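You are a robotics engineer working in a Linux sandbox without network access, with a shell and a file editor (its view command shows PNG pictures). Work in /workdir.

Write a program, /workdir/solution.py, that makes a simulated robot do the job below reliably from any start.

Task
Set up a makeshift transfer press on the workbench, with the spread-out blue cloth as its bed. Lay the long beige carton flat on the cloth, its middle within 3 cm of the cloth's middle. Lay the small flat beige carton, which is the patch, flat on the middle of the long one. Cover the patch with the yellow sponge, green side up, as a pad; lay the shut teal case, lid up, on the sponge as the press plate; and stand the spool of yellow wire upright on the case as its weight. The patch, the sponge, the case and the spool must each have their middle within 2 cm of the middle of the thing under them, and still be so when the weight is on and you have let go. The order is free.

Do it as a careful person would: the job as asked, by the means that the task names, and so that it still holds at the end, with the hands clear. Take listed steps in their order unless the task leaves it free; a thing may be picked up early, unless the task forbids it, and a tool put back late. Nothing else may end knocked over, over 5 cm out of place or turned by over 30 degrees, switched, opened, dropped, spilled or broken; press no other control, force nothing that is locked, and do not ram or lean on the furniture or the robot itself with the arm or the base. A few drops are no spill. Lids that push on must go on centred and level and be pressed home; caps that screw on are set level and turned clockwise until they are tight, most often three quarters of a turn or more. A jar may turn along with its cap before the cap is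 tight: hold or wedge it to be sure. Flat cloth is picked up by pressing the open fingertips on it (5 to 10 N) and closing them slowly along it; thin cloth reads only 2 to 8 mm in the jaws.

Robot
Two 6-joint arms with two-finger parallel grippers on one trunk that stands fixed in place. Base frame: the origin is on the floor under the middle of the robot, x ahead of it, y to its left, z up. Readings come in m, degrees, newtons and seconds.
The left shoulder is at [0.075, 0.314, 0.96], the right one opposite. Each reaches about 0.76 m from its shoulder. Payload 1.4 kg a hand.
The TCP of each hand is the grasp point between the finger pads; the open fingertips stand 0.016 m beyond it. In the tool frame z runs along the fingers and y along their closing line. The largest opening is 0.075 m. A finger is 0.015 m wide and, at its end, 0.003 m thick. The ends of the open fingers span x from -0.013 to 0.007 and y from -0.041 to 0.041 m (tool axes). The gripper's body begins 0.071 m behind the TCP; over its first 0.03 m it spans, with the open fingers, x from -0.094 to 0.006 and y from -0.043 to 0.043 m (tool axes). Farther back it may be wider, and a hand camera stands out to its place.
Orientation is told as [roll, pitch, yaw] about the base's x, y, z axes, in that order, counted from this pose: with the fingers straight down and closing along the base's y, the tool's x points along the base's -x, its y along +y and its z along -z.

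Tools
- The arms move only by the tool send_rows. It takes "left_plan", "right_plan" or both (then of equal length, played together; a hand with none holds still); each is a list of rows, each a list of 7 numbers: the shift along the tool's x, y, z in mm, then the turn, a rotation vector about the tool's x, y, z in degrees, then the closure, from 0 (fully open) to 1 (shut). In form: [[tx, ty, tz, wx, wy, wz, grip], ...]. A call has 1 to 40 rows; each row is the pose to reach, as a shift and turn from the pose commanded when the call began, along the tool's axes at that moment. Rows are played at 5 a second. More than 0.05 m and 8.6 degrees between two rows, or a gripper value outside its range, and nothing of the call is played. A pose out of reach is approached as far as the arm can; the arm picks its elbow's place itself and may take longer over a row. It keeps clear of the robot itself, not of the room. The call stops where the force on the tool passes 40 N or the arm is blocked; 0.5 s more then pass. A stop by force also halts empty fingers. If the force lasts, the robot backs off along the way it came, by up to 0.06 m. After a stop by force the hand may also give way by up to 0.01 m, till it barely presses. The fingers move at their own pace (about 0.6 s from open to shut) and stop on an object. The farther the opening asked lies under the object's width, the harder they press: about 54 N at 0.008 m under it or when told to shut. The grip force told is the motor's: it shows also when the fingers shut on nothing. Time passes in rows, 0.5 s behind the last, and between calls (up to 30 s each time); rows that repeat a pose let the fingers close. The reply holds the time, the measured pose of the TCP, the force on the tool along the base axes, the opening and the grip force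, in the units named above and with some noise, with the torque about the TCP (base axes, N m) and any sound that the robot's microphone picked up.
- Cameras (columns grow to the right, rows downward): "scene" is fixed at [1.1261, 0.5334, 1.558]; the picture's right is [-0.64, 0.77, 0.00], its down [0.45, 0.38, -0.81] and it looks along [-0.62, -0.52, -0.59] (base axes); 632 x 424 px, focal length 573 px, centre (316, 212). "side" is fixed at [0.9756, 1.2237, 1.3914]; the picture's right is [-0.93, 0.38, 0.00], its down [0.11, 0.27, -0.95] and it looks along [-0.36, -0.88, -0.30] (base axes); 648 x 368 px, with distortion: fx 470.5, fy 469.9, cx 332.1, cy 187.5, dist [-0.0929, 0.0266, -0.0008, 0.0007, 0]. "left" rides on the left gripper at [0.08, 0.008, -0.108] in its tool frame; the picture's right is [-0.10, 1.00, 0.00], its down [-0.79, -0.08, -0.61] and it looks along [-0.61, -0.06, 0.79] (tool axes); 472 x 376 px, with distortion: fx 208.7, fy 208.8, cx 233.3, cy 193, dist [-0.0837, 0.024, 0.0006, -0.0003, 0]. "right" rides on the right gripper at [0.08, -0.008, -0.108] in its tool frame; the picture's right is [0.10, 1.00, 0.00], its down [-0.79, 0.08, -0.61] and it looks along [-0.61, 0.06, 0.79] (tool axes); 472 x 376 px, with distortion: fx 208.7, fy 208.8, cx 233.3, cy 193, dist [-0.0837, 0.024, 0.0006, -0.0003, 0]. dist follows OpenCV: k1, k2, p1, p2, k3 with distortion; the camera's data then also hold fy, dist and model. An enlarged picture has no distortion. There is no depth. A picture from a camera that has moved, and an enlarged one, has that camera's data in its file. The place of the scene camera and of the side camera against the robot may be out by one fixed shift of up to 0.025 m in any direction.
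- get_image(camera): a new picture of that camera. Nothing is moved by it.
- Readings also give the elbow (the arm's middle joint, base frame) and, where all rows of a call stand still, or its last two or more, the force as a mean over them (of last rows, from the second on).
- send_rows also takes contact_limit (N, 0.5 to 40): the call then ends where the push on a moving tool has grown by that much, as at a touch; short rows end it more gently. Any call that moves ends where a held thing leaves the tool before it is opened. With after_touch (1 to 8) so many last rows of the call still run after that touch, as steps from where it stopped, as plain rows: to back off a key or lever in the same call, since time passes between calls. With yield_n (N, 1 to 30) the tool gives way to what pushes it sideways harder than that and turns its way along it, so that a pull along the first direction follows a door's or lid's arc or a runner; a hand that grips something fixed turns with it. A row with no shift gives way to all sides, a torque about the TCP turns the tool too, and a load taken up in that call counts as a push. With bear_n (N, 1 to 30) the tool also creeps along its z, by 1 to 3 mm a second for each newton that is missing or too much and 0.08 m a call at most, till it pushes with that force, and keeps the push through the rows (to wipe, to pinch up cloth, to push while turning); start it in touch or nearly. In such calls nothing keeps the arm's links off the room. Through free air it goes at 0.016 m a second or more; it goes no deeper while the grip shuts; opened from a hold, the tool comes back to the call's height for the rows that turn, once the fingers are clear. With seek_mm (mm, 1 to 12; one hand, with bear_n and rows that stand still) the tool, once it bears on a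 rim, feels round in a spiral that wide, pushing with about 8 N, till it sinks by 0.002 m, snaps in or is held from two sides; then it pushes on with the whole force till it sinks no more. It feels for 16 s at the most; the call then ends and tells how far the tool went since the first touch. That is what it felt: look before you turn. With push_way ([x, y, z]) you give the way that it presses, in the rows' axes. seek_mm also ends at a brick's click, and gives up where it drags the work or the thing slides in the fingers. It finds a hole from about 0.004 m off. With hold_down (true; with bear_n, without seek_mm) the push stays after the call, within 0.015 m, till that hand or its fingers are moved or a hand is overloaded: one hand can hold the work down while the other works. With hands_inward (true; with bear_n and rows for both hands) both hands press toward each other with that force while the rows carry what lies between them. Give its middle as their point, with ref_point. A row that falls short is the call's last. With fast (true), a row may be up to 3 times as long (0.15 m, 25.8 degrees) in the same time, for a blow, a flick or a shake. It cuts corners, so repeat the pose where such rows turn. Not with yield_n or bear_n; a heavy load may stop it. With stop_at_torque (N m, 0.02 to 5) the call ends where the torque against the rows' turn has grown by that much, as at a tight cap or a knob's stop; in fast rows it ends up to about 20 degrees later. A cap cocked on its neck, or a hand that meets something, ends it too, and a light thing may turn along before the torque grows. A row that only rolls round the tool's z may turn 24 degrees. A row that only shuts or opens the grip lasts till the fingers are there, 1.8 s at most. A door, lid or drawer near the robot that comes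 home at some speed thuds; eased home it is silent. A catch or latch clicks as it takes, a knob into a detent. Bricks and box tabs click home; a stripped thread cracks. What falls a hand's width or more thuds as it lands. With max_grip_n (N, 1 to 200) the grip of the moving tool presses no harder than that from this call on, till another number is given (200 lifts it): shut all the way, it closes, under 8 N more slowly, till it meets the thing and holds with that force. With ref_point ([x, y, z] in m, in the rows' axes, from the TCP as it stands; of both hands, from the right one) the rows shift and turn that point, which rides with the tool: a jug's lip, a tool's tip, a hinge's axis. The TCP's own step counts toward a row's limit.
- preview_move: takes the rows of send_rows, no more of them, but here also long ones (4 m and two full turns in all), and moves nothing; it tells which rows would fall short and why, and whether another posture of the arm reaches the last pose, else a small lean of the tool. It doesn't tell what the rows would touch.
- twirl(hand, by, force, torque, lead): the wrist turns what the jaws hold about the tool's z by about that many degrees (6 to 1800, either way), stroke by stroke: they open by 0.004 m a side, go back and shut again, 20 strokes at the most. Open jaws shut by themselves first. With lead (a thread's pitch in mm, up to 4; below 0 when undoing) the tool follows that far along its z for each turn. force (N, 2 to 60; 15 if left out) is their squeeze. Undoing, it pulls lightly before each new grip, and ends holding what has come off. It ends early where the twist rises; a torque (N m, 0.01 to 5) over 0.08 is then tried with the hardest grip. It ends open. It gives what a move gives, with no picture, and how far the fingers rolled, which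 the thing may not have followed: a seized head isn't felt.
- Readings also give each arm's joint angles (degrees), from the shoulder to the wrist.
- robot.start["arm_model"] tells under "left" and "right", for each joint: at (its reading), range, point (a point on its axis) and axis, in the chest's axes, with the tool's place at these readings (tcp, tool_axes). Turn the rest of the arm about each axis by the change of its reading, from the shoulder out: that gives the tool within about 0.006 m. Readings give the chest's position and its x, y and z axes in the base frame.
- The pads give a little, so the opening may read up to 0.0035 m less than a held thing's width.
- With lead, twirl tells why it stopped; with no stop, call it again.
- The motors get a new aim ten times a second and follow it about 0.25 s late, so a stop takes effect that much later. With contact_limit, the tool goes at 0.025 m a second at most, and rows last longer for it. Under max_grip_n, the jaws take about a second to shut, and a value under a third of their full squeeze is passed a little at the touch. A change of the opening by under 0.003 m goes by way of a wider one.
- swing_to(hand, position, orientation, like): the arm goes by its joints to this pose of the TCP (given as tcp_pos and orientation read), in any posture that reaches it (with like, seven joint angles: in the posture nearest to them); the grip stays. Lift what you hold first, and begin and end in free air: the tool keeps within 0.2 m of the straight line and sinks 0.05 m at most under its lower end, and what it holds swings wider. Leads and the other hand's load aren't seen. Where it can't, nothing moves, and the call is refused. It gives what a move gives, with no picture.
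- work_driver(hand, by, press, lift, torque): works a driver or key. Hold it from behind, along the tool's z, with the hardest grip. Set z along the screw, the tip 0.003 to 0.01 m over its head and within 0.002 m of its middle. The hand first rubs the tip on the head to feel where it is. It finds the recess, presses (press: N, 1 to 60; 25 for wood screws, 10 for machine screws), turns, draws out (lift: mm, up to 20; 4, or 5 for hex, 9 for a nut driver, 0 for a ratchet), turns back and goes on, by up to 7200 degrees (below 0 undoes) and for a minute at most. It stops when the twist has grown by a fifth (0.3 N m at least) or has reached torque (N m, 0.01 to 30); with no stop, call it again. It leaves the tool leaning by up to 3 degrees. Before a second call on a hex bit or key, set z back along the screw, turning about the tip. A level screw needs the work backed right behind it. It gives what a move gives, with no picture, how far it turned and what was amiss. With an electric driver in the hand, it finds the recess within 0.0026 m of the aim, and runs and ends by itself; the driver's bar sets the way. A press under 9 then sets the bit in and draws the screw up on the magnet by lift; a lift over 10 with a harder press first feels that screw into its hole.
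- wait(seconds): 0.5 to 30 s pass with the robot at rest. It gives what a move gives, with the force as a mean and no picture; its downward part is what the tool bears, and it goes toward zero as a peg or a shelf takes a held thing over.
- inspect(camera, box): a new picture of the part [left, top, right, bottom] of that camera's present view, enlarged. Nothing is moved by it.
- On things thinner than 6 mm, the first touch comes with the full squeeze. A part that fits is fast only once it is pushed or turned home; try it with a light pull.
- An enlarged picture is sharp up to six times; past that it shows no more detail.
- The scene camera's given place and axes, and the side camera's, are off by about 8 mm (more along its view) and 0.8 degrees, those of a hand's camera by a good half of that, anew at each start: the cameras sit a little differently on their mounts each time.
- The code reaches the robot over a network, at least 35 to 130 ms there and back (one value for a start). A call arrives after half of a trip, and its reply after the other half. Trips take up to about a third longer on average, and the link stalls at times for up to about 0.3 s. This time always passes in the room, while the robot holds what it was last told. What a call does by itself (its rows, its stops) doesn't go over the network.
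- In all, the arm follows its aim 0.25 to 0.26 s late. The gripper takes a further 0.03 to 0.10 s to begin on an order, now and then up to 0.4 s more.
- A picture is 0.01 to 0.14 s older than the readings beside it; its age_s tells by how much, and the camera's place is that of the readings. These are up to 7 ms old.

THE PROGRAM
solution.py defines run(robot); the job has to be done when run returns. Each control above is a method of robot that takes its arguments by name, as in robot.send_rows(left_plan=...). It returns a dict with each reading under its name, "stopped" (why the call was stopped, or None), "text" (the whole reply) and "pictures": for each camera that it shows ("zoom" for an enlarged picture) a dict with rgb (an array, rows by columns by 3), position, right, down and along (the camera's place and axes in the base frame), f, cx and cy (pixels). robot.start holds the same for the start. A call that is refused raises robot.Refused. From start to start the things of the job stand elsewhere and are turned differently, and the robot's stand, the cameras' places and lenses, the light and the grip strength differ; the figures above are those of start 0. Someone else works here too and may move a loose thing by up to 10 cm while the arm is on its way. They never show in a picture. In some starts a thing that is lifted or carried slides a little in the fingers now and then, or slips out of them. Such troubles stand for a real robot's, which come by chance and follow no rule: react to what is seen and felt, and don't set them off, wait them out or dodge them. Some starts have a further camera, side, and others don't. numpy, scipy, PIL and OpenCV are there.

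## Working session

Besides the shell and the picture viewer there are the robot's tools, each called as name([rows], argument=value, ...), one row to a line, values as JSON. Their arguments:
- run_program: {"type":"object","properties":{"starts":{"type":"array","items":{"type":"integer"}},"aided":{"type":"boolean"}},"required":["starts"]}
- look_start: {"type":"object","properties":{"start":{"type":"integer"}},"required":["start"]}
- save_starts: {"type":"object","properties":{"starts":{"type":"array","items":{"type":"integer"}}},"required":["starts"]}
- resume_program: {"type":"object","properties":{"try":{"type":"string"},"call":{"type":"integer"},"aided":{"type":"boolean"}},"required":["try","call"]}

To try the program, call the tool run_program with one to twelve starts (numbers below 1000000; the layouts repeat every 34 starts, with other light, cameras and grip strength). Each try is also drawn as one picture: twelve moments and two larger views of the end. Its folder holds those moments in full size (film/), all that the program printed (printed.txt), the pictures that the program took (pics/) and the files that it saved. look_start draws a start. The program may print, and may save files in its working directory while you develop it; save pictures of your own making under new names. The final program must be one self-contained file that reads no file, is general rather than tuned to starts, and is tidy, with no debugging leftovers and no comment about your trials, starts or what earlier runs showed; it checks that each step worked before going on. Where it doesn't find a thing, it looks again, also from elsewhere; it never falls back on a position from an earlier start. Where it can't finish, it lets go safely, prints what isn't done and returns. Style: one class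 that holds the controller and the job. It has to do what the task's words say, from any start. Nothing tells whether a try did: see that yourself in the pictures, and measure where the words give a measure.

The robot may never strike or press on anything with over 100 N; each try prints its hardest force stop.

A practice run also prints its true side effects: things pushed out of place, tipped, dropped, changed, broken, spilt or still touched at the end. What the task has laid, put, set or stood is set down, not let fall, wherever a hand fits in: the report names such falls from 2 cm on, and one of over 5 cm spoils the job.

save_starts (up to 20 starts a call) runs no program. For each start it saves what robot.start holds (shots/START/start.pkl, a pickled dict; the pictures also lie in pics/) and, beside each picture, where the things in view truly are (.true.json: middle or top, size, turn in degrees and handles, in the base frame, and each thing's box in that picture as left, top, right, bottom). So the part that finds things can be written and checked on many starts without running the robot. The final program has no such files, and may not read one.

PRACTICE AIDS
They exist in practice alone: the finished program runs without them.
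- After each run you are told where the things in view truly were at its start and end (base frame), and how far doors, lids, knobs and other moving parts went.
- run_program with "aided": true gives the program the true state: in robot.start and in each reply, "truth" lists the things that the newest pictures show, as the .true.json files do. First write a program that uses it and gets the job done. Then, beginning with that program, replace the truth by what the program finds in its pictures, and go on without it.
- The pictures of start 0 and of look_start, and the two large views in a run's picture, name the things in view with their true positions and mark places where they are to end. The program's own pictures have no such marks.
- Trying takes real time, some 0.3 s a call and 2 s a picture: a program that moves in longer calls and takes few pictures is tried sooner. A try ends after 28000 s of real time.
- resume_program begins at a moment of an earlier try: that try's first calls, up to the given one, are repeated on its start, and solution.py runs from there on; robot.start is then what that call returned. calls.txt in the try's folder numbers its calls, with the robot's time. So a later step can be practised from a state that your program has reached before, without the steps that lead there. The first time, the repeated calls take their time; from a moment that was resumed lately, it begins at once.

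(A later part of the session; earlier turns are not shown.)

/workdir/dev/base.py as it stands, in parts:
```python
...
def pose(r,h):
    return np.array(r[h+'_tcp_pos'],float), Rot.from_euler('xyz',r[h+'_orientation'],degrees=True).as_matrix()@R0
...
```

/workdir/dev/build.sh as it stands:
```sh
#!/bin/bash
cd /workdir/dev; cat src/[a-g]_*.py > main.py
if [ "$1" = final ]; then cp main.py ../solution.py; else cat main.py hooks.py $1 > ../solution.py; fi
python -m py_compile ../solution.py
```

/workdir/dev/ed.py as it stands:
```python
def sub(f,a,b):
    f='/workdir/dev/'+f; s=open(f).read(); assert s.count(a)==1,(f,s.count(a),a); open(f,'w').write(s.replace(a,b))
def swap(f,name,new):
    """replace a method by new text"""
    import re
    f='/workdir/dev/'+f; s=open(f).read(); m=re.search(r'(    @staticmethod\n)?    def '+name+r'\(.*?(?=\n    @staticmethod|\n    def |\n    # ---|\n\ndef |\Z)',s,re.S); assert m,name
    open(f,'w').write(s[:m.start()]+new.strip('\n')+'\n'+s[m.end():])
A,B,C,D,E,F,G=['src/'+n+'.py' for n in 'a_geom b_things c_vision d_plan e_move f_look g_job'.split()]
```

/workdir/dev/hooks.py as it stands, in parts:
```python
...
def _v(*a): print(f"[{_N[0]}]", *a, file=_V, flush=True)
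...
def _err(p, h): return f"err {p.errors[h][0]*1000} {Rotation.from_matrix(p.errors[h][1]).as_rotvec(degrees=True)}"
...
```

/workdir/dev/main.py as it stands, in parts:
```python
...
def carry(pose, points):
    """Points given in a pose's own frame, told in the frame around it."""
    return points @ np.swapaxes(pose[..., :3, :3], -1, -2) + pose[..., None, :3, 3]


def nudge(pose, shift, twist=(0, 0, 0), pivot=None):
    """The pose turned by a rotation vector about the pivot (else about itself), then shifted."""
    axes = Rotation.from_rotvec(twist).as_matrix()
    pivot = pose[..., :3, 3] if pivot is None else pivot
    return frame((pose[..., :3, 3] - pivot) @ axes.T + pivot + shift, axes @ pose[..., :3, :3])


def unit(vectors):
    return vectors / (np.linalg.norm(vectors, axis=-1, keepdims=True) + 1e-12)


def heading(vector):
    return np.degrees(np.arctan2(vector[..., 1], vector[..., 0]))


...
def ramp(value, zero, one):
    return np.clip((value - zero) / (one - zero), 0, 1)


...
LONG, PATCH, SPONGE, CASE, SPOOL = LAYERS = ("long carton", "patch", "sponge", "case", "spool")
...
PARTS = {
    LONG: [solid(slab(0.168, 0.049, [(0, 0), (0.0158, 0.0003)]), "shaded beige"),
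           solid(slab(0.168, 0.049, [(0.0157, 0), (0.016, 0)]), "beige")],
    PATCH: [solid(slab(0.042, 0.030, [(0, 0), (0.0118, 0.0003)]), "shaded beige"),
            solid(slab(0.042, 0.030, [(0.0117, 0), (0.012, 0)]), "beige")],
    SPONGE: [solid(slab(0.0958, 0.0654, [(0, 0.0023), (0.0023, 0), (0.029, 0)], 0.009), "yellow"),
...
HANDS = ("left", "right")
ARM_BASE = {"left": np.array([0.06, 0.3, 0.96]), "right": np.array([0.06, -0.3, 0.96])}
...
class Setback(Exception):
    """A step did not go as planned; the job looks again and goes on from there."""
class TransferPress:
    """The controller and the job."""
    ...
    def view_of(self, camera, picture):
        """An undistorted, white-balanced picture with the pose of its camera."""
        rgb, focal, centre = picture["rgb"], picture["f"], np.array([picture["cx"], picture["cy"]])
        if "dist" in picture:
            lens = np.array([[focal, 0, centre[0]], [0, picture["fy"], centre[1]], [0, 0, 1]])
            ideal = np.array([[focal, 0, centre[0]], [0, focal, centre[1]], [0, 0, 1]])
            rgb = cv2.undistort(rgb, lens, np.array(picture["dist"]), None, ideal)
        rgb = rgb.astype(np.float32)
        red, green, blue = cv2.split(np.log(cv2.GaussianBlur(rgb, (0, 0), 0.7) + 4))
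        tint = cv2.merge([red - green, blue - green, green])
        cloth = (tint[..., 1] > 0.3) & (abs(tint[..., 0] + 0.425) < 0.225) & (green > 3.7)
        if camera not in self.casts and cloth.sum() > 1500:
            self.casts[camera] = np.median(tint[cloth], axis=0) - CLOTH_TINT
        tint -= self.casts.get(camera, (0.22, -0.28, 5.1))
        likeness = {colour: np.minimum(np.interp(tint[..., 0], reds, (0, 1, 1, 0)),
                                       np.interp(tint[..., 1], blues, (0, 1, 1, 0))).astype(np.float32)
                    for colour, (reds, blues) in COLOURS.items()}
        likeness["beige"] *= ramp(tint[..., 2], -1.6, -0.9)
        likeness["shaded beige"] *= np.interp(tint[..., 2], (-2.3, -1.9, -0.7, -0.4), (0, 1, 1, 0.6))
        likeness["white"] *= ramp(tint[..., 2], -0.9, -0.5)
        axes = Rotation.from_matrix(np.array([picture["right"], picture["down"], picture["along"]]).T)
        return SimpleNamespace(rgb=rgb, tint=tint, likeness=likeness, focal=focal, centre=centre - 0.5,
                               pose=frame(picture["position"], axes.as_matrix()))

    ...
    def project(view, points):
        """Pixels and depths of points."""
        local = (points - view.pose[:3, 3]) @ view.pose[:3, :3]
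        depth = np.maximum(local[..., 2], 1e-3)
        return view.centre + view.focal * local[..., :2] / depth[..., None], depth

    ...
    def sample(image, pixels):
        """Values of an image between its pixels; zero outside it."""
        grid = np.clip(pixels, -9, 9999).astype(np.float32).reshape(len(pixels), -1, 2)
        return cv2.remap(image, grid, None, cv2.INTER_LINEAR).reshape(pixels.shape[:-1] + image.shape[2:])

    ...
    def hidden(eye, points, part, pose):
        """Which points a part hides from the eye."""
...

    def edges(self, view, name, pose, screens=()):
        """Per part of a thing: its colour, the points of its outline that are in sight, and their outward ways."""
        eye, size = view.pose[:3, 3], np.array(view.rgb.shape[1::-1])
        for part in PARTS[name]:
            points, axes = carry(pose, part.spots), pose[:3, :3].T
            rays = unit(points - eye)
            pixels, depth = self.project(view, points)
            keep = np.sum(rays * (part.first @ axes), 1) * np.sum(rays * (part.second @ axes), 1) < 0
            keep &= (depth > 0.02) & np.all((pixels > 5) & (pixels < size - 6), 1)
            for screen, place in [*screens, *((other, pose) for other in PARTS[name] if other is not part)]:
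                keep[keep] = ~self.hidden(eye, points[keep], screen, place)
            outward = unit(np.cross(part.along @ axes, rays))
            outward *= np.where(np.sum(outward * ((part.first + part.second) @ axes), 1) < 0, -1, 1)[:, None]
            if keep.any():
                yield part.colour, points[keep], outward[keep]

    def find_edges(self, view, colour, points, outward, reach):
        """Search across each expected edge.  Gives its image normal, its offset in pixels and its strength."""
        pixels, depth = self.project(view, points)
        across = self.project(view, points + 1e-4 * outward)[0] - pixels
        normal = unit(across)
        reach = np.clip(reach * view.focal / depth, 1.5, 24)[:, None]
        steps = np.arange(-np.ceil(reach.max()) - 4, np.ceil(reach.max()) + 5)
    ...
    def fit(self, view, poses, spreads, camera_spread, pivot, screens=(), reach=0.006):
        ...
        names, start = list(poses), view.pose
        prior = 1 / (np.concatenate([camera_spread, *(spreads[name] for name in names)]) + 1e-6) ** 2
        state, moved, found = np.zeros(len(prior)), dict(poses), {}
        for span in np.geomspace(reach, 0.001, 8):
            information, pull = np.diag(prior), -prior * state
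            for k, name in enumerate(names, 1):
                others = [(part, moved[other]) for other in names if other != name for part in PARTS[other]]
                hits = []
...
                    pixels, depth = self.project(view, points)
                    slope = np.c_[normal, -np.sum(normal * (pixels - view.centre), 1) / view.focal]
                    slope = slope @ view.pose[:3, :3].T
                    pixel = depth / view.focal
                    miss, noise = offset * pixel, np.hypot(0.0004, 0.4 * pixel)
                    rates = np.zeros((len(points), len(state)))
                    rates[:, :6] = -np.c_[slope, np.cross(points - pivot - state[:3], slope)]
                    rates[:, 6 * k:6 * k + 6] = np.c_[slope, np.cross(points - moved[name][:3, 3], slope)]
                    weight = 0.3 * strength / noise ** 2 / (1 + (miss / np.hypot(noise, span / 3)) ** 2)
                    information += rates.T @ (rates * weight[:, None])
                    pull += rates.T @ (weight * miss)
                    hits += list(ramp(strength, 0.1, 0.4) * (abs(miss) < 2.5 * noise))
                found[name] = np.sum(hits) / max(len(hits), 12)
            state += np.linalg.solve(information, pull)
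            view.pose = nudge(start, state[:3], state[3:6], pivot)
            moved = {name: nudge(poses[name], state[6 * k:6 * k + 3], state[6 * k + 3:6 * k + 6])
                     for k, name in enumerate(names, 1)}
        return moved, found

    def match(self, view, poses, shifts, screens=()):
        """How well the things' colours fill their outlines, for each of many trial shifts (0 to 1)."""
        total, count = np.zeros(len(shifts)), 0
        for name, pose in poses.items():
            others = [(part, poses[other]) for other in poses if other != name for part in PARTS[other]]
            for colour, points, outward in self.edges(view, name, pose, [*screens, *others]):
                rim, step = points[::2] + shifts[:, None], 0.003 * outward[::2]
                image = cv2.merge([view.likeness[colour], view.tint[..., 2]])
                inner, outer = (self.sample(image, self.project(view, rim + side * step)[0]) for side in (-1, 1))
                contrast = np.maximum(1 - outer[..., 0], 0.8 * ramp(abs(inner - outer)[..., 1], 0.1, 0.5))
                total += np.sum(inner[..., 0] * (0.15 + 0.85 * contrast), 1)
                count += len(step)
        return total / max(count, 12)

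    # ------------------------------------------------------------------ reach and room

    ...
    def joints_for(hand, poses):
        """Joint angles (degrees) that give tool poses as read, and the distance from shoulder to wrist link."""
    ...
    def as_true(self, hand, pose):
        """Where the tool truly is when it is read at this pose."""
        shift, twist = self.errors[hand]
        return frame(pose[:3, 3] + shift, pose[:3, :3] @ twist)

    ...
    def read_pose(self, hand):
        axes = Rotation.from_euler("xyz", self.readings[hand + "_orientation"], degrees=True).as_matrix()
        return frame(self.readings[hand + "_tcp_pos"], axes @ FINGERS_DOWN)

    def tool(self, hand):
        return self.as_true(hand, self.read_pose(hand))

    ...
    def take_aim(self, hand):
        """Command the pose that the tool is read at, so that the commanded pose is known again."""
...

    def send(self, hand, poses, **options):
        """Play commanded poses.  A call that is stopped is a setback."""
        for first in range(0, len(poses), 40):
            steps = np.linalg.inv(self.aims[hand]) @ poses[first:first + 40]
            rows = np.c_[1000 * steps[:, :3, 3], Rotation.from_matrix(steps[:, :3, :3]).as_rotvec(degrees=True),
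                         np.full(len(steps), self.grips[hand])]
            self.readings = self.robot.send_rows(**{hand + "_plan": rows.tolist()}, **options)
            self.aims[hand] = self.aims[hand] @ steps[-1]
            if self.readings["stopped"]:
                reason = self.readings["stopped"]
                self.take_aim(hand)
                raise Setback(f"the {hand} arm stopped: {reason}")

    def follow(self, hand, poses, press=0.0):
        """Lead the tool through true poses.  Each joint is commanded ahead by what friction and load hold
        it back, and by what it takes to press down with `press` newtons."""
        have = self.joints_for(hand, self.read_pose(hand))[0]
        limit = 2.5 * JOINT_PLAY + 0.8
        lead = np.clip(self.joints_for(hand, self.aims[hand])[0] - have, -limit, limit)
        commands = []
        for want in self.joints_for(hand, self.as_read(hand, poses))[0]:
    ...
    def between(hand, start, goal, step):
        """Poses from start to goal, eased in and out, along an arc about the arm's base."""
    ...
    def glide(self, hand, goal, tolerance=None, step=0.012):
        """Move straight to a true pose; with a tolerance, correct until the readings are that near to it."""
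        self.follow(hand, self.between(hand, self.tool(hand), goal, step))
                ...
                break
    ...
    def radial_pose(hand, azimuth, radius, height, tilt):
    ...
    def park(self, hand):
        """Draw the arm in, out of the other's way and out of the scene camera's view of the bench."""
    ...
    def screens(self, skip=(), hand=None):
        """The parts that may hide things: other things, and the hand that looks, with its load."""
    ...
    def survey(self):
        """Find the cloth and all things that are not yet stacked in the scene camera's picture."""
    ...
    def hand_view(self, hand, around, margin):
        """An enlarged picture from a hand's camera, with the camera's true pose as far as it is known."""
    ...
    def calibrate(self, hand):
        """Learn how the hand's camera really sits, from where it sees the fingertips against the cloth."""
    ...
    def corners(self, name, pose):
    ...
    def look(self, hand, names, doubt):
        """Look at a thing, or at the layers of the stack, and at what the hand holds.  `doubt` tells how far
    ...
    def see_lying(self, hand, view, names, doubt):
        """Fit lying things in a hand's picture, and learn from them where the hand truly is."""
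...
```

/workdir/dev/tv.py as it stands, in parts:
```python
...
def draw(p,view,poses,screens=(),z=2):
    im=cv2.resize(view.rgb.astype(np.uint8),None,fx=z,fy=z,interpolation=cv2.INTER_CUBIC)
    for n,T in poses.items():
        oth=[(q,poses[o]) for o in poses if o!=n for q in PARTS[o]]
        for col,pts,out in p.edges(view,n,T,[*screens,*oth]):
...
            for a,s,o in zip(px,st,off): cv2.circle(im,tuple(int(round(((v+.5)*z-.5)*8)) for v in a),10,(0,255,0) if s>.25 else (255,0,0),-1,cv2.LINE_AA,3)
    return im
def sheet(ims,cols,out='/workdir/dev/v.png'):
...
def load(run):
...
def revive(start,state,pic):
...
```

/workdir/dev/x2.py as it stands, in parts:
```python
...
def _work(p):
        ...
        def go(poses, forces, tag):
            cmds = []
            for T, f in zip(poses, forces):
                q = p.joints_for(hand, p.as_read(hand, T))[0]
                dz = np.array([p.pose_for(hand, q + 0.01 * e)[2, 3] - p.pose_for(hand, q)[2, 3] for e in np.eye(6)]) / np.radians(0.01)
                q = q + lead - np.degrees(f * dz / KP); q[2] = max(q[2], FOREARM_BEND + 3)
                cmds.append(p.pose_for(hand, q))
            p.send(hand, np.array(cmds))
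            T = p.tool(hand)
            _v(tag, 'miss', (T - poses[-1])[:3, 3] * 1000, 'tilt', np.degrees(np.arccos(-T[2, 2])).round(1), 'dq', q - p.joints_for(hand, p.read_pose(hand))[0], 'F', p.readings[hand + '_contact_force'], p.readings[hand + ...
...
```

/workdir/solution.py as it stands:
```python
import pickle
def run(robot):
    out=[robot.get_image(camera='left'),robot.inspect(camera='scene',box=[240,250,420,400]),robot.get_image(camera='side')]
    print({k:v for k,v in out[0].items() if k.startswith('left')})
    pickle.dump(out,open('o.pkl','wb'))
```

resume_program(try="011_start14", call=23, aided=true)

```text
start 14: the program ran to its end; ended at 39 s after 3 calls; force stops 0; side effects: case d2 goods is still touched; picture: runs/012_start14/film.png
truly, at the start (base frame, m): test leads carton middle [0.769, 0.167, 0.908], turned 90.0 degrees; microfibre cloth middle [0.474, -0.069, 0.903], its own corners [[0.654, -0.224, 0.903], [0.627, 0.099, 0.904], [0.305, 0.079, 0.903], [0.331, -0.243, 0.905]], 100% lying open; bits carton middle [0.519, 0.129, 0.906], turned -43.0 degrees; sponge middle [0.381, -0.292, 0.916]; teal bit case middle [0.414, 0.155, 0.908], turned 90.0 degrees; small yellow wire spool middle [0.679, -0.322, 0.92], turned 134.0 degrees; bit case lid middle [0.414, 0.155, 0.921], turned 90.0 degrees
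truly, at the end (base frame, m): test leads carton middle [0.77, 0.167, 0.908], turned 90.0 degrees; microfibre cloth middle [0.474, -0.069, 0.903], its own corners [[0.654, -0.224, 0.903], [0.627, 0.099, 0.904], [0.305, 0.079, 0.903], [0.331, -0.243, 0.905]], 100% lying open; bits carton middle [0.519, 0.129, 0.906], turned -43.0 degrees; sponge middle [0.381, -0.292, 0.916]; teal bit case middle [0.414, 0.155, 0.908], turned 90.0 degrees; small yellow wire spool middle [0.679, -0.322, 0.92], turned 134.0 degrees; bit case lid middle [0.414, 0.155, 0.921], turned 90.0 degrees; right steel bench drawer middle [0.721, 0.016, 0.778], slid to 0.0 (shut 0.0, open 0.415); pliers middle [0.87, 0.014, 0.908], turned 120.0 degrees; cross screwdriver middle [1.004, 0.059, 0.915], turned 165.0 degrees; insulating tape middle [0.944, -0.161, 0.909], turned 90.0 degrees
truly, parts that move: right steel bench drawer slides from 0 (shut) to 415 (open) mm: 0 at the start, 0 to 0 on the way, 0 at the end
{}
```

```bash
cd /workdir/dev; python - <<'EOF'
from tv import *
np.set_printoptions(precision=4)
o=pickle.load(open('/workdir/runs/012_start14/o.pkl','rb')); ps=[list(x['pictures'].values())[0] for x in o]
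sheet([cv2.resize(p['rgb'],None,fx=1.3,fy=1.3) for p in ps[:2]]+[cv2.resize(ps[2]['rgb'][100:300,150:450],None,fx=2.6,fy=2.6)],3)
start,log=load('011_start14'); kind,n,b,args,pic,tr,a=log[-1]; p=revive(start,a,{'zoom':ps[0]})
v=p.hand_view('left',np.zeros((1,3)),0); print(v.read[:3,3],p.joints_for('left',v.read))
print(p.see_lying('left',v,[LONG],.03),p.errors['left'][0],Rotation.from_matrix(p.errors['left'][1]).as_rotvec(degrees=True)); print(p.as_true('left',v.read), v.pose[:3,3])
EOF
```

```text
[0.7316 0.1735 0.9196] (array([-11.8187,  68.7869,  25.7409,  31.4603,   4.4289,   1.1287]), np.float64(0.5135008770056304))
True [-0.0436  0.0109  0.0119] [ 1.9584 -3.4348 -1.5021]
[[-0.5273  0.1679  0.8329  0.688 ]
 [ 0.1073  0.9856 -0.1308  0.1843]
 [-0.8429  0.0204 -0.5378  0.9315]
 [ 0.      0.      0.      1.    ]] [0.5602 0.2128 0.9214]
```

View /workdir/dev/v.png

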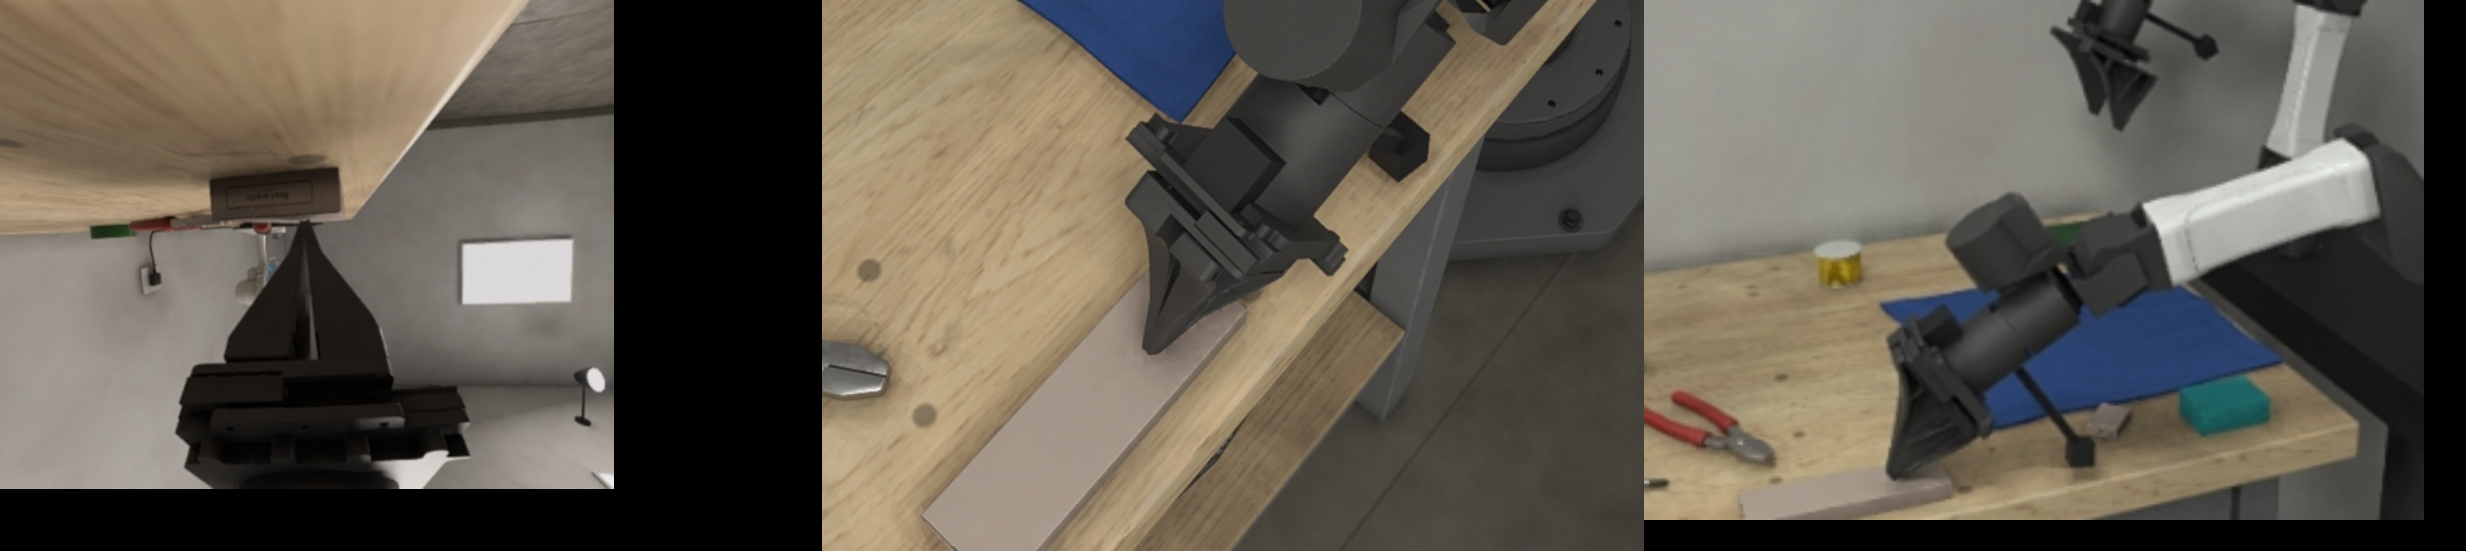

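```bash
cd /workdir/dev; cat > x3.py <<'EOF'

def _work(p):
    for hand in HANDS:
        p.take_aim(hand)
        start = p.tool(hand)
        radius = np.hypot(*(start[:2, 3] - ARM_BASE[hand][:2]))
        p.glide(hand, p.radial_pose(hand, p.homes[hand], radius, max(start[2, 3], 1.02), 30), step=0.025)
        p.park(hand)
    p.survey(); hand = 'left'
    p.calibrate(hand)
    az = heading(p.places[LONG][:3, 3] - ARM_BASE[hand]); keep = dict(p.places)
    for r, z, t, n in [(.61, 1.0, 45, LONG), (.61, 1.0, 45, LONG), (.58, 1.0, 45, LONG), (.58, 1.03, 45, LONG), (.58, 1.0, 45, LONG), (.58, .97, 45, LONG), (.62, .97, 45, LONG), (.62, .95, 45, LONG), (.62, .97, 45, LONG),
                    (.58, .97, 30, LONG), (.53, .97, 30, LONG), (.47, .97, 30, PATCH), (.47, 1.0, 30, PATCH), (.47, .97, 45, PATCH), (.36, .98, 45, CASE), (.36, .98, 25, CASE), (.36, 1.02, 25, CASE)]:
        old = p.errors[hand]; p.errors[hand] = np.zeros(3), np.eye(3)
        p.glide(hand, p.radial_pose(hand, az if n == LONG else heading(p.places[n][:3, 3] - ARM_BASE[hand]), r, z, t)); p.errors[hand] = old
        p.look(hand, [n], 0.03); p.places = dict(keep)
        _v('Q', n[:4], r, z, t, p.joints_for(hand, p.read_pose(hand))[0], p.headings[hand], _err(p, hand))
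TransferPress.work = _work
EOF
./build.sh x3.py
```

```text
(no output)
```

run_program(starts=[14], aided=false)

```text
start 14: the program ran to its end; ended at 47 s after 29 calls; force stops 0; side effects: none; picture: runs/013_start14/film.png
truly, at the start (base frame, m): test leads carton middle [0.769, 0.167, 0.908], turned 90.0 degrees; microfibre cloth middle [0.474, -0.069, 0.903], its own corners [[0.654, -0.224, 0.903], [0.627, 0.099, 0.904], [0.305, 0.079, 0.903], [0.331, -0.243, 0.905]], 100% lying open; bits carton middle [0.519, 0.129, 0.906], turned -43.0 degrees; sponge middle [0.381, -0.292, 0.916]; teal bit case middle [0.414, 0.155, 0.908], turned 90.0 degrees; small yellow wire spool middle [0.679, -0.322, 0.92], turned 134.0 degrees; bit case lid middle [0.414, 0.155, 0.921], turned 90.0 degrees
truly, at the end (base frame, m): test leads carton middle [0.769, 0.167, 0.908], turned 90.0 degrees; microfibre cloth middle [0.474, -0.069, 0.903], its own corners [[0.654, -0.224, 0.903], [0.627, 0.099, 0.904], [0.305, 0.079, 0.903], [0.331, -0.243, 0.905]], 100% lying open; bits carton middle [0.519, 0.129, 0.906], turned -43.0 degrees; sponge middle [0.381, -0.292, 0.916]; teal bit case middle [0.414, 0.155, 0.908], turned 90.0 degrees; small yellow wire spool middle [0.679, -0.322, 0.92], turned 134.0 degrees; bit case lid middle [0.414, 0.155, 0.921], turned 90.0 degrees; right steel bench drawer middle [0.721, 0.016, 0.778], slid to 0.0 (shut 0.0, open 0.415); pliers middle [0.87, 0.014, 0.908], turned 120.0 degrees; cross screwdriver middle [1.004, 0.059, 0.915], turned 165.0 degrees
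truly, parts that move: right steel bench drawer slides from 0 (shut) to 415 (open) mm: 0 at the start, 0 to 0 on the way, 0 at the end
           ~~~~~~~~~~~~~~~~~~~~^^^^^^^^^^^^^^^^^^^^^^^^^^^^^^^^^^^^^^^^^^^^^^
  File "solution.py", line 875, in call
    r = getattr(s._r, n)(**k)
    return self._answer()
           ~~~~~~~~~~~~^^
Refused: row 3 steps farther than a row can; nothing moved
```

```bash
cd /workdir/runs; grep -E "Q |look" 013_start14/verbose.txt | awk '/look/{s=$NF} /Q /{print $0, s}' | cut -c1-200; grep glide 013_start14/verbose.txt | tail -9 | cut -c1-130
```

```text
[12] Q long 0.61 1.0 45 [-10.2  54.5  28.   52.3  -1.4   0. ] [ 1.  1. -1.  1. -1.  1.] err [-13.6  -2.   11.7] [-2.1 -1.7  2.1] 0.8}
[14] Q long 0.61 1.0 45 [-10.1  53.1  32.3  49.8   1.    0.1] [ 1. -1.  1. -1.  1.  1.] err [-12.7  -6.6  12.1] [-3.7 -1.8  3.8] 0.77}
[16] Q long 0.58 1.0 45 [-10.   42.1  53.6  40.1  -0.6   0. ] [ 1. -1.  1. -1. -1.  1.] err [-21.3  -0.9  -0.5] [-6.8  0.   7. ] 0.76}
[18] Q long 0.58 1.03 45 [-10.1  43.1  41.6  49.7   0.8  -0.1] [ 1.  1. -1.  1.  1.  1.] err [-11.5 -22.4  16.2] [-6.8 -1.4  6.8] 0.71}
[20] Q long 0.58 1.0 45 [-10.2  40.7  52.4  41.5  -0.6  -0.1] [ 1. -1.  1. -1. -1.  1.] err [-12.6 -12.6  17. ] [-6.6 -1.1  6.6] 0.7}
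[22] Q long 0.58 0.97 45 [-10.1  39.6  62.6  32.7   0.7  -0.1] [ 1. -1.  1. -1.  1.  1.] err [-22.4  -8.8  20.2] [-8.5 -1.3  8.5] 0.72}
[24] Q long 0.62 0.97 45 [-10.2  54.8  34.   45.3  -0.7   0.1] [ 1.  1. -1.  1. -1.  1.] err [-16.7 -11.1  16.5] [-8.3 -1.1  8.3] 0.69}
[26] Q long 0.62 0.95 45 [-10.   52.6  45.3  37.7   0.8   0.1] [ 1. -1.  1. -1.  1.  1.] err [-28.9  -4.2  21.1] [-9.9 -1.1  9.9] 0.7}
[28] Q long 0.62 0.97 45 [-10.2  55.7  34.   45.6  -0.8  -0.5] [ 1.  1. -1.  1. -1. -1.] err [-21.6  -9.1  15.7] [-9.6 -1.2  9.6] 0.68}
[17] glide left [ 631.   198.2 1030. ] y170 t45.0 miss [0.1 2.5 5.9] calls 1 slack 15 F [-3.5, 0.3, -2.4] gap 0.075
[19] glide left [ 631.   198.2 1000. ] y170 t45.0 miss [ 0.  -2.6  6.8] calls 1 slack 30 F [5.4, -0.8, 3.0] gap 0.075
[21] glide left [631.  198.2 970. ] y170 t45.0 miss [ 0.   2.1 -0.3] calls 1 slack 44 F [4.8, -1.8, 1.8] gap 0.075
[23] glide left [670.4 191.2 970. ] y170 t45.0 miss [ 1.1 -2.9  8.2] calls 1 slack 8 F [2.1, 0.6, 2.4] gap 0.075
[25] glide left [670.4 191.2 950. ] y170 t45.0 miss [-2.   3.7 -6.1] calls 1 slack 16 F [-7.4, 1.2, -2.9] gap 0.075
[27] glide left [670.4 191.2 970. ] y170 t45.0 miss [-0.2 -3.8 -1.3] calls 1 slack 8 F [7.8, -0.4, 3.0] gap 0.075
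[29] glide RAISED Refused('row 3 steps farther than a row can; nothing moved')
    p.glide(hand, p.radial_pose(hand, az if n == LONG else heading(p.places[n][:3, 3] - ARM_BASE[hand]), r, z, t)); p.errors[hand]
  File "solution.py", line 508, in glide
```

```bash
cd /workdir/dev; grep -E "\[7\].*long|calib" ../runs/013_start14/verbose.txt ../runs/011_start14/verbose.txt | cut -c1-150; python - <<'EOF'
from tv import *
start,log=load('013_start14'); ims=[]
for kind,n,b,args,pic,truth,a in log:
    if n not in (12,16,26): continue
    p=revive(start,a,pic); v=p.hand_view('left',np.zeros((1,3)),0); im=draw(p,v,{LONG:p.places[LONG]},p.screens(LAYERS,'left'),z=3)
    px=p.project(v,p.corners(LONG,p.places[LONG]))[0]*3; lo=np.maximum(px.min(0)-30,0).astype(int); hi=(px.max(0)+30).astype(int); ims.append(im[lo[1]:hi[1],lo[0]:hi[0]])
sheet(ims,3)
EOF
```

```text
../runs/013_start14/verbose.txt:[7]        long carton [768.5 173.7 900. ] y-0 t0.0 
../runs/013_start14/verbose.txt:[9] calib left [-0.6 -0.9  3.1] {'scene': array([ 0.1, -0.2,  5. ]), 'right': array([ 0.2, -0.3,  4.9]), 'left': array
../runs/011_start14/verbose.txt:[7]        long carton [768.5 173.7 900. ] y-0 t0.0 TRUE [769. 167. 908.] y180 t0
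../runs/011_start14/verbose.txt:[9] calib left [-0.6 -0.9  3.2] {'scene': array([ 0.1, -0.2,  5. ]), 'right': array([ 0.2, -0.3,  4.9]), 'left': array
```

View /workdir/dev/v.png

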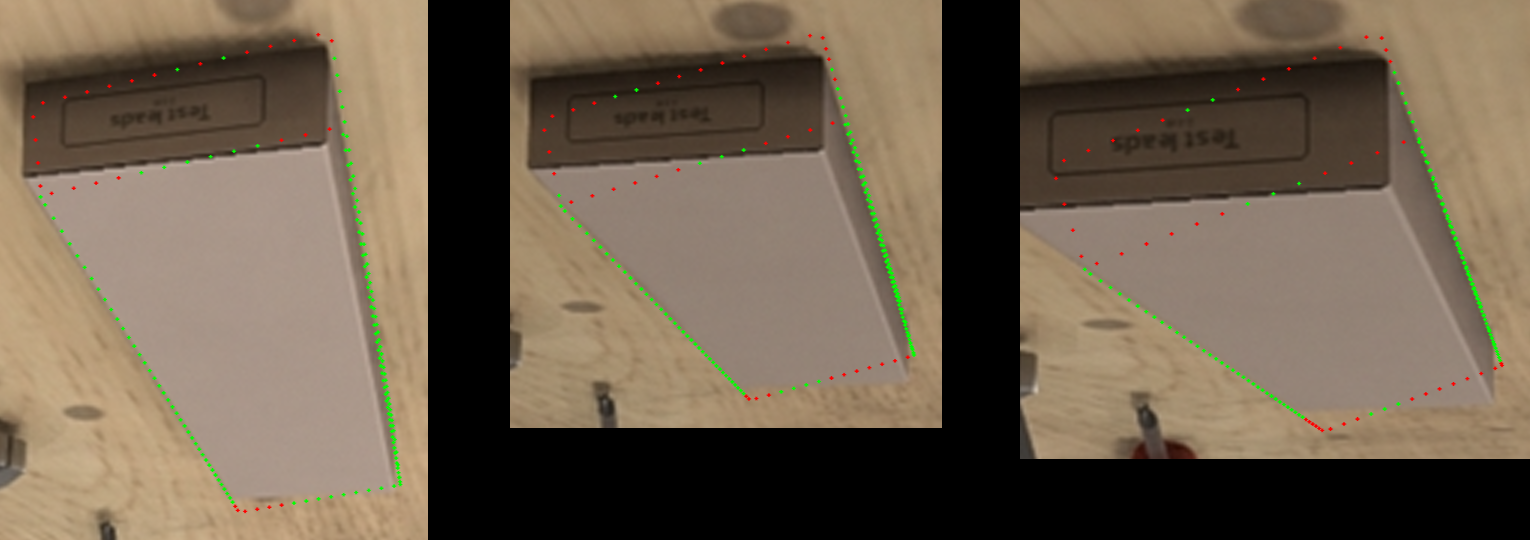

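```bash
cd /workdir/dev; python - <<'EOF'
from ed import *
swap(C,'edges','''
    def edges(self, view, name, pose, screens=()):
        """Stretches of outline of a thing's parts, as far as they are in sight: their points, their outward
        ways, the colour within, and the colour beyond if that belongs to the same thing."""
        eye, size = view.pose[:3, 3], np.array(view.rgb.shape[1::-1])
        for part, other in zip(PARTS[name], PARTS[name][::-1]):
            points, axes = carry(pose, part.spots), pose[:3, :3].T
            rays = unit(points - eye)
            pixels, depth = self.project(view, points)
            keep = np.sum(rays * (part.first @ axes), 1) * np.sum(rays * (part.second @ axes), 1) < 0
            keep &= (depth > 0.02) & np.all((pixels > 5) & (pixels < size - 6), 1)
            for screen, place in [*screens, (other, pose)]:
                if screen is not part:
                    keep[keep] = ~self.hidden(eye, points[keep], screen, place)
            outward = unit(np.cross(part.along @ axes, rays))
            outward *= np.where(np.sum(outward * ((part.first + part.second) @ axes), 1) < 0, -1, 1)[:, None]
            seam = self.hidden(eye, 2 * (points + 0.0005 * outward) - eye, other, pose)
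            for chosen, beyond in ((keep & ~seam, None), (keep & seam, other.colour)):
                if chosen.any():
                    yield SimpleNamespace(points=points[chosen], outward=outward[chosen],
                                          within=part.colour, beyond=beyond)
''')
swap(C,'find_edges','''
    def find_edges(self, view, edge, reach):
        """Search across an expected edge.  Gives per point its normal in the picture, the offset (pixels) of
        what was found, and its strength."""
        pixels, depth = self.project(view, edge.points)
        normal = unit(self.project(view, edge.points + 1e-4 * edge.outward)[0] - pixels)
        reach = np.clip(reach * view.focal / depth, 1.5, 24)[:, None]
        steps = np.arange(-np.ceil(reach.max()) - 4, np.ceil(reach.max()) + 5)
        grid = (pixels[:, None, None] + steps[:, None, None] * normal[:, None, None]
                + np.array([-1.2, 0, 1.2])[:, None] * (normal[:, None, None, ::-1] * [1, -1]))
        rgb, tint, within, beyond = (self.sample(image, grid).mean(2) for image in (
            view.rgb, view.tint, view.likeness[edge.within], view.likeness[edge.beyond or edge.within]))
        contrast = np.linalg.norm((tint[:, 2:] - tint[:, :-2]) * [1, 1, 0.5], axis=2)
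        peak = (contrast[:, 3:-3] >= contrast[:, 2:-4]) & (contrast[:, 3:-3] >= contrast[:, 4:-2])
        inner, outer = np.maximum(within[:, 1:-7], within[:, 2:-6]), np.minimum(beyond[:, 6:-2], beyond[:, 7:-1])
        fits = (0.15 + 0.85 * inner) * (outer if edge.beyond else 1 - 0.5 * outer)
        strength = peak * ramp(contrast[:, 3:-3], 0.02, 0.14) * fits * (abs(steps[4:-4]) <= reach + 0.5)
        best = np.argmax(strength * np.exp(-0.5 * (steps[4:-4] / reach) ** 2), 1)
        rows = np.arange(len(pixels))
        change = np.diff(rgb[rows[:, None], best[:, None] + np.arange(2, 7)], axis=1)
        weight = np.maximum(np.sum(change * change.sum(1, keepdims=True), 2), 0) + 1e-6
        offset = steps[4:-4][best] + weight @ [-1.5, -0.5, 0.5, 1.5] / weight.sum(1)
        return normal, offset, strength[rows, best]
''')
sub(C,'''                for colour, points, outward in self.edges(view, name, moved[name], [*screens, *others]):
                    normal, offset, strength = self.find_edges(view, colour, points, outward, span)
''','''                for edge in self.edges(view, name, moved[name], [*screens, *others]):
                    points = edge.points
                    normal, offset, strength = self.find_edges(view, edge, span)
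''')
sub(C,'''                    hits += list(ramp(strength, 0.1, 0.4) * (abs(miss) < 2.5 * noise))
''','''                    hit = ramp(strength, 0.1, 0.4) * (abs(miss) < 2.5 * noise)
                    hits += list(hit[hit > 0] if edge.beyond else hit)
''')
swap(C,'match','''
    def match(self, view, poses, shifts, screens=()):
        """How well the things' colours fill their outlines, for each of many trial shifts (0 to 1)."""
        total, count = np.zeros(len(shifts)), 0
        for name, pose in poses.items():
            others = [(part, poses[other]) for other in poses if other != name for part in PARTS[other]]
            for edge in self.edges(view, name, pose, [*screens, *others]):
                rim, step = edge.points[::2] + shifts[:, None], 0.003 * edge.outward[::2]
                image = cv2.merge([view.likeness[edge.within], view.tint[..., 2]])
                inner, outer = (self.sample(image, self.project(view, rim + side * step)[0]) for side in (-1, 1))
                contrast = np.maximum(1 - outer[..., 0], 0.8 * ramp(abs(inner - outer)[..., 1], 0.1, 0.5))
                total += np.sum(inner[..., 0] * (0.15 + 0.85 * contrast), 1)
                count += len(step)
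        return total / max(count, 12)
''')
sub(C,'''        likeness["shaded beige"] *= np.interp''','''        likeness["shaded beige"] = np.maximum(likeness["shaded beige"], likeness["wood"] * ramp(tint[..., 2], -0.7, -1))
        likeness["shaded beige"] *= np.interp''')
sub('tv.py','for col,pts,out in','for e in'); sub('tv.py','nr,off,st=p.find_edges(view,col,pts,out,.001); px=p.project(view,pts)[0]','nr,off,st=p.find_edges(view,e,.001); px=p.project(view,e.points)[0]')
EOF
./build.sh; cat > re.py.txt <<'EOF'
EOF
rm re.py.txt; cat > redo.py <<'EOF'
# redo.py run [calls...] : replay the logged looks with the present code (chained errors)
from tv import *
np.set_printoptions(precision=1)
start,log=load(sys.argv[1]); ims=[]; want=[a for a in sys.argv[2:] if a.isdigit()]; err={}
for kind,n,b,args,pic,truth,a in log:
    if kind!='look': continue
    p=revive(start,b,pic); h=args[0]
    if 'chain' in sys.argv and h in err: p.errors[h]=err[h]
    if 'zero' in sys.argv: p.errors[h]=np.zeros(3),np.eye(3)
    if want and str(n) not in want and 'chain' not in sys.argv: continue
    F={}; f=p.fit
    def fit(*x,**k): r=f(*x,**k); F.update({m[:4]:round(float(s),2) for m,s in r[1].items()}); return r
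    p.fit=fit; r=p.look(*args); err[h]=p.errors[h]
    print(n,h[0],r,p.errors[h][0]*1000,Rotation.from_matrix(p.errors[h][1]).as_rotvec(degrees=True),F,'| was',a['errors'][h][0]*1000, ('held',p.held[h][1][:3,3]*1000) if h in p.held else '')
    if str(n) in want:
        v=p.hand_view(h,np.zeros((1,3)),0); poses={k:p.places[k] for k in args[1] if k in p.places}
        if h in p.held: poses[p.held[h][0]]=p.tool(h)@p.held[h][1]
        im=draw(p,v,poses,p.screens(LAYERS,h),z=1); cv2.putText(im,str(n),(4,16),0,.5,(255,255,0)); ims.append(im)
if ims: sheet(ims,min(3,len(ims)))
EOF
python redo.py 013_start14 chain 12 16 26; python redo.py 011_start14; python redo.py 010_start5 chain
```

```text
12 l True [-12.2  11.4  10.6] [ 2.5 -2.8 -2.4] {'long': 0.97} | was [-13.6  -2.   11.7] 
14 l True [-11.2  11.7   9.2] [ 2.8 -2.7 -2.8] {'long': 0.95} | was [-12.7  -6.6  12.1] 
16 l True [-13.3  15.3  -5.3] [ 2.5 -0.8 -2.6] {'long': 0.97} | was [-21.3  -0.9  -0.5] 
18 l True [-7.6 13.1 12.9] [ 2.8 -2.8 -2.8] {'long': 0.98} | was [-11.5 -22.4  16.2] 
20 l True [-7.5 15.4 12.5] [ 2.8 -2.9 -2.9] {'long': 0.96} | was [-12.6 -12.6  17. ] 
22 l True [-6.4 13.6 11.9] [ 2.7 -3.  -2.7] {'long': 0.97} | was [-22.4  -8.8  20.2] 
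24 l True [-7.1 12.3 12.4] [ 2.4 -2.7 -2.4] {'long': 0.96} | was [-16.7 -11.1  16.5] 
26 l True [-7.7 11.6 11.4] [ 2.4 -2.8 -2.5] {'long': 0.94} | was [-28.9  -4.2  21.1] 
28 l True [-8.4 12.9 10.2] [ 2.4 -2.8 -2.4] {'long': 0.96} | was [-21.6  -9.1  15.7] 
11 l True [-3.9  8.1 30.8] [ 2.1 -4.5 -2. ] {'long': 0.9} | was [-7.7  9.6 29. ] 
11 l True [-4.5 -3.8 -6.4] [ 0.4 -0.4 -0.5] {'long': 0.9} | was [-4.8 -3.7 -6.7] 
12 l True [-14.6   0.4  -0.1] [ 0.8  0.3 -0.8] {'long': 0.98} | was [-13.2  -8.7  -0.3] 
20 l True [-16.3  -0.2   0.1] [-0.1  1.2 -1.5] {'long': 0.94} | was [-15.6   0.1   0.1] 
36 l True [-16.2   1.7   1.4] [-0.   0.3 -1.6] {'long': 0.96} | was [-13.   -7.1  -0.1] 
37 l True [-15.7   2.    1. ] [ 0.1  0.3 -1.8] {'long': 0.98} | was [-16.3 -13.5   3. ] 
45 l True [-17.6  -0.8   0.5] [-0.1  0.6 -2. ] {'long': 0.98} | was [-16.8  -1.2   1. ] 
59 l True [-15.3   0.6   0.3] [-0.2  0.2 -1.8] {'long': 0.97} | was [-13.9  -7.6   0.6] 
60 l True [-14.7   0.    0.2] [-0.2  0.3 -1.8] {'long': 0.98} | was [-16.5 -13.7   3.1] 
68 l True [-17.5   0.7  -1. ] [-0.5  0.7 -2.1] {'long': 0.98} | was [-17.3  -0.8   0.1] 
```

```bash
cd /workdir/dev; python - <<'EOF'
from tv import *
np.set_printoptions(precision=1)
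for run in ('013_start14','011_start14','010_start5'):
  start,log=load(run); calls=open(f'/workdir/runs/{run}/calls.txt').read().split('\n')
  for kind,n,b,args,pic,truth,a in log[:11 if run[:3]=='013' else 6]:
    if kind!='look': continue
    p=revive(start,b,pic); h=args[0]; v=p.hand_view(h,np.zeros((1,3)),0)
    print(run,n,'age',pic['zoom']['age_s'],'moved',(v.read-p.read_pose(h))[:3,3]*1000,p.joints_for(h,v.read)[0]-p.joints_for(h,p.read_pose(h))[0],'cmd-read',p.joints_for(h,p.aims[h])[0]-p.joints_for(h,v.read)[0],calls[n-3:n])
EOF
```

```text
013_start14 12 age 0.04 moved [ 0.2  0.2 -0. ] [ 0.   0.2 -0.4  0.2 -0.1  0. ] cmd-read [ 0.1  0.3  0.6 -0.5  0.  -0.1] ['10 24.8 s send_rows', '11 26.2 s send_rows', '12 26.3 s inspect']
013_start14 14 age 0.046 moved [1.7 0.3 4.5] [-0.   0.2 -1.   0.2  0.2 -0.1] cmd-read [ 0.1  0.6 -0.7  0.3  0.3 -0.1] ['12 26.3 s inspect', '13 28.1 s send_rows', '14 28.2 s inspect']
013_start14 16 age 0.046 moved [-1.8  0.3 -4.7] [ 0.   0.   0.7 -0.1 -0.  -0. ] cmd-read [ 0.  -0.7 -2.3  1.  -0.3 -0.2] ['14 28.2 s inspect', '15 30.4 s send_rows', '16 30.5 s inspect']
013_start14 18 age 0.049 moved [ 0.2  0.  -0.3] [ 0.  -0.   0.1 -0.1 -0.1  0. ] cmd-read [-0.   0.7 -2.2  1.6  0.4 -0.1] ['16 30.5 s inspect', '17 33.2 s send_rows', '18 33.3 s inspect']
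013_start14 20 age 0.039 moved [ 0.3 -0.  -0. ] [ 0.   0.1 -0.1 -0.  -0.   0. ] cmd-read [ 0.1 -0.3  0.2 -0.2 -0.5 -0. ] ['18 33.3 s inspect', '19 35.7 s send_rows', '20 35.8 s inspect']
013_start14 22 age 0.042 moved [ 0.2 -0.4 -0.4] [-0.   0.   0.1 -0.1 -0.  -0. ] cmd-read [ 0.1 -0.1 -0.4  0.3  0.4  0.1] ['20 35.8 s inspect', '21 38.3 s send_rows', '22 38.4 s inspect']
013_start14 24 age 0.023 moved [ 0.5  0.1 -0.5] [ 0.   0.1 -0.1 -0.1 -0.   0. ] cmd-read [ 0.1  0.8  0.3  0.5 -0.5 -0. ] ['22 38.4 s inspect', '23 41.0 s send_rows', '24 41.2 s inspect']
013_start14 26 age 0.022 moved [ 0.2 -0.4  0. ] [-0.  0. -0. -0.  0. -0.] cmd-read [ 0.1  0.3 -0.7  0.5  0.2 -0.1] ['24 41.2 s inspect', '25 43.4 s send_rows', '26 43.5 s inspect']
013_start14 28 age 0.045 moved [ 0.3  0.4 -0.2] [ 0.  -0.   0.1 -0.1  0.  -0. ] cmd-read [ 0.1  0.5 -0.4  0.4 -0.5 -0.1] ['26 43.5 s inspect', '27 45.6 s send_rows', '28 45.7 s inspect']
011_start14 11 age 0.029 moved [ 1.6 -0.2  3.3] [ 0.  -0.1 -0.2 -0.4 -0.1  0. ] cmd-read [ 0.1  0.4  0.3 -0.3 -0.1 -0.1] ['9 15.6 s inspect', '10 20.0 s send_rows', '11 20.1 s inspect']
010_start5 11 age 0.107 moved [ 0.1 -0.2  0.3] [-0.   0.2 -0.5  0.3 -0.   0.1] cmd-read [ 0.2  1.  -2.2  1.3 -0.1 -0.1] ['9 15.5 s inspect', '10 19.8 s send_rows', '11 19.8 s inspect']
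010_start5 12 age 0.126 moved [ 0.1 -0.   0.3] [ 0.   0.2 -0.5  0.3 -0.1  0.1] cmd-read [ 0.2  1.  -2.2  1.2 -0.1 -0.1] ['10 19.8 s send_rows', '11 19.8 s inspect', '12 21.3 s inspect']
010_start5 20 age 0.132 moved [-0.4  0.   0.1] [ 0.  -0.2  0.4 -0.2 -0.1  0.1] cmd-read [-0.  -0.5 -0.7  0.3  0.4 -0.4] ['18 35.0 s send_rows', '19 36.0 s send_rows', '20 36.1 s inspect']
```

```bash
cd /workdir/dev; python - <<'EOF'
from ed import *
swap(E,'send','''
    def send(self, hand, poses, **options):
        """Play commanded poses, in as many rows as their distances take.  A call that is stopped is a setback."""
        path = []
        for start, goal in zip([self.aims[hand], *poses], poses):
            shift = goal[:3, 3] - start[:3, 3]
            twist = Rotation.from_matrix(goal[:3, :3] @ start[:3, :3].T).as_rotvec()
            count = 1 + int(max(np.linalg.norm(shift) / 0.04, np.degrees(np.linalg.norm(twist)) / 8))
            path += [nudge(start, shift * k / count, twist * k / count) for k in range(1, count + 1)]
        for first in range(0, len(path), 40):
            steps = np.linalg.inv(self.aims[hand]) @ path[first:first + 40]
            rows = np.c_[1000 * steps[:, :3, 3], Rotation.from_matrix(steps[:, :3, :3]).as_rotvec(degrees=True),
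                         np.full(len(steps), self.grips[hand])]
            self.readings = self.robot.send_rows(**{hand + "_plan": rows.tolist()}, **options)
            self.aims[hand] = self.aims[hand] @ steps[-1]
            if self.readings["stopped"]:
                reason = self.readings["stopped"]
                self.take_aim(hand)
                raise Setback(f"the {hand} arm stopped: {reason}")
''')
EOF
cat > x4.py <<'EOF'

def _work(p):
    rng = np.random.default_rng(1); out = []
    for hand in HANDS: p.take_aim(hand)
    for hand in HANDS:
        az0 = heading(np.array([0.5, 0]) - ARM_BASE[hand][:2]) * 0.5
        for k in range(9):
            r = (0.4, 0.55, 0.64)[k % 3]
            base = p.radial_pose(hand, az0 + rng.uniform(-8, 8), r, 1.0, {0.4: 32, 0.55: 42, 0.64: 56}[r])
            steps = [np.zeros(3), np.array([0, 0, -0.02])] + [rng.normal(0, 1, 3) * s * [0.6, 1, 1] for s in (0.006, 0.003)]
            pose = base
            for j, d in enumerate(steps):
                pose = nudge(pose, d); q0 = p.joints_for(hand, p.read_pose(hand))[0]; c0 = p.joints_for(hand, p.aims[hand])[0]
                path = p.between(hand, p.aims[hand], pose, 0.025 if j == 0 else 0.008)
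                p.send(hand, path); qs = [p.joints_for(hand, p.read_pose(hand))[0]]
                for _ in range(3 if j < 2 else 1):
                    p.readings = p.robot.wait(seconds=0.5); qs.append(p.joints_for(hand, p.read_pose(hand))[0])
                out.append((hand, j, c0, q0, p.joints_for(hand, path)[0], np.array(qs), p.readings[hand + '_joint angles'], p.readings[hand + '_contact_force']))
        p.send(hand, p.between(hand, p.aims[hand], p.radial_pose(hand, p.homes[hand], 0.28, 1.08, 28), 0.025))
    pickle.dump(out, open('mov.pkl', 'wb'))
TransferPress.work = _work
EOF
./build.sh x4.py
```

```text
(no output)
```

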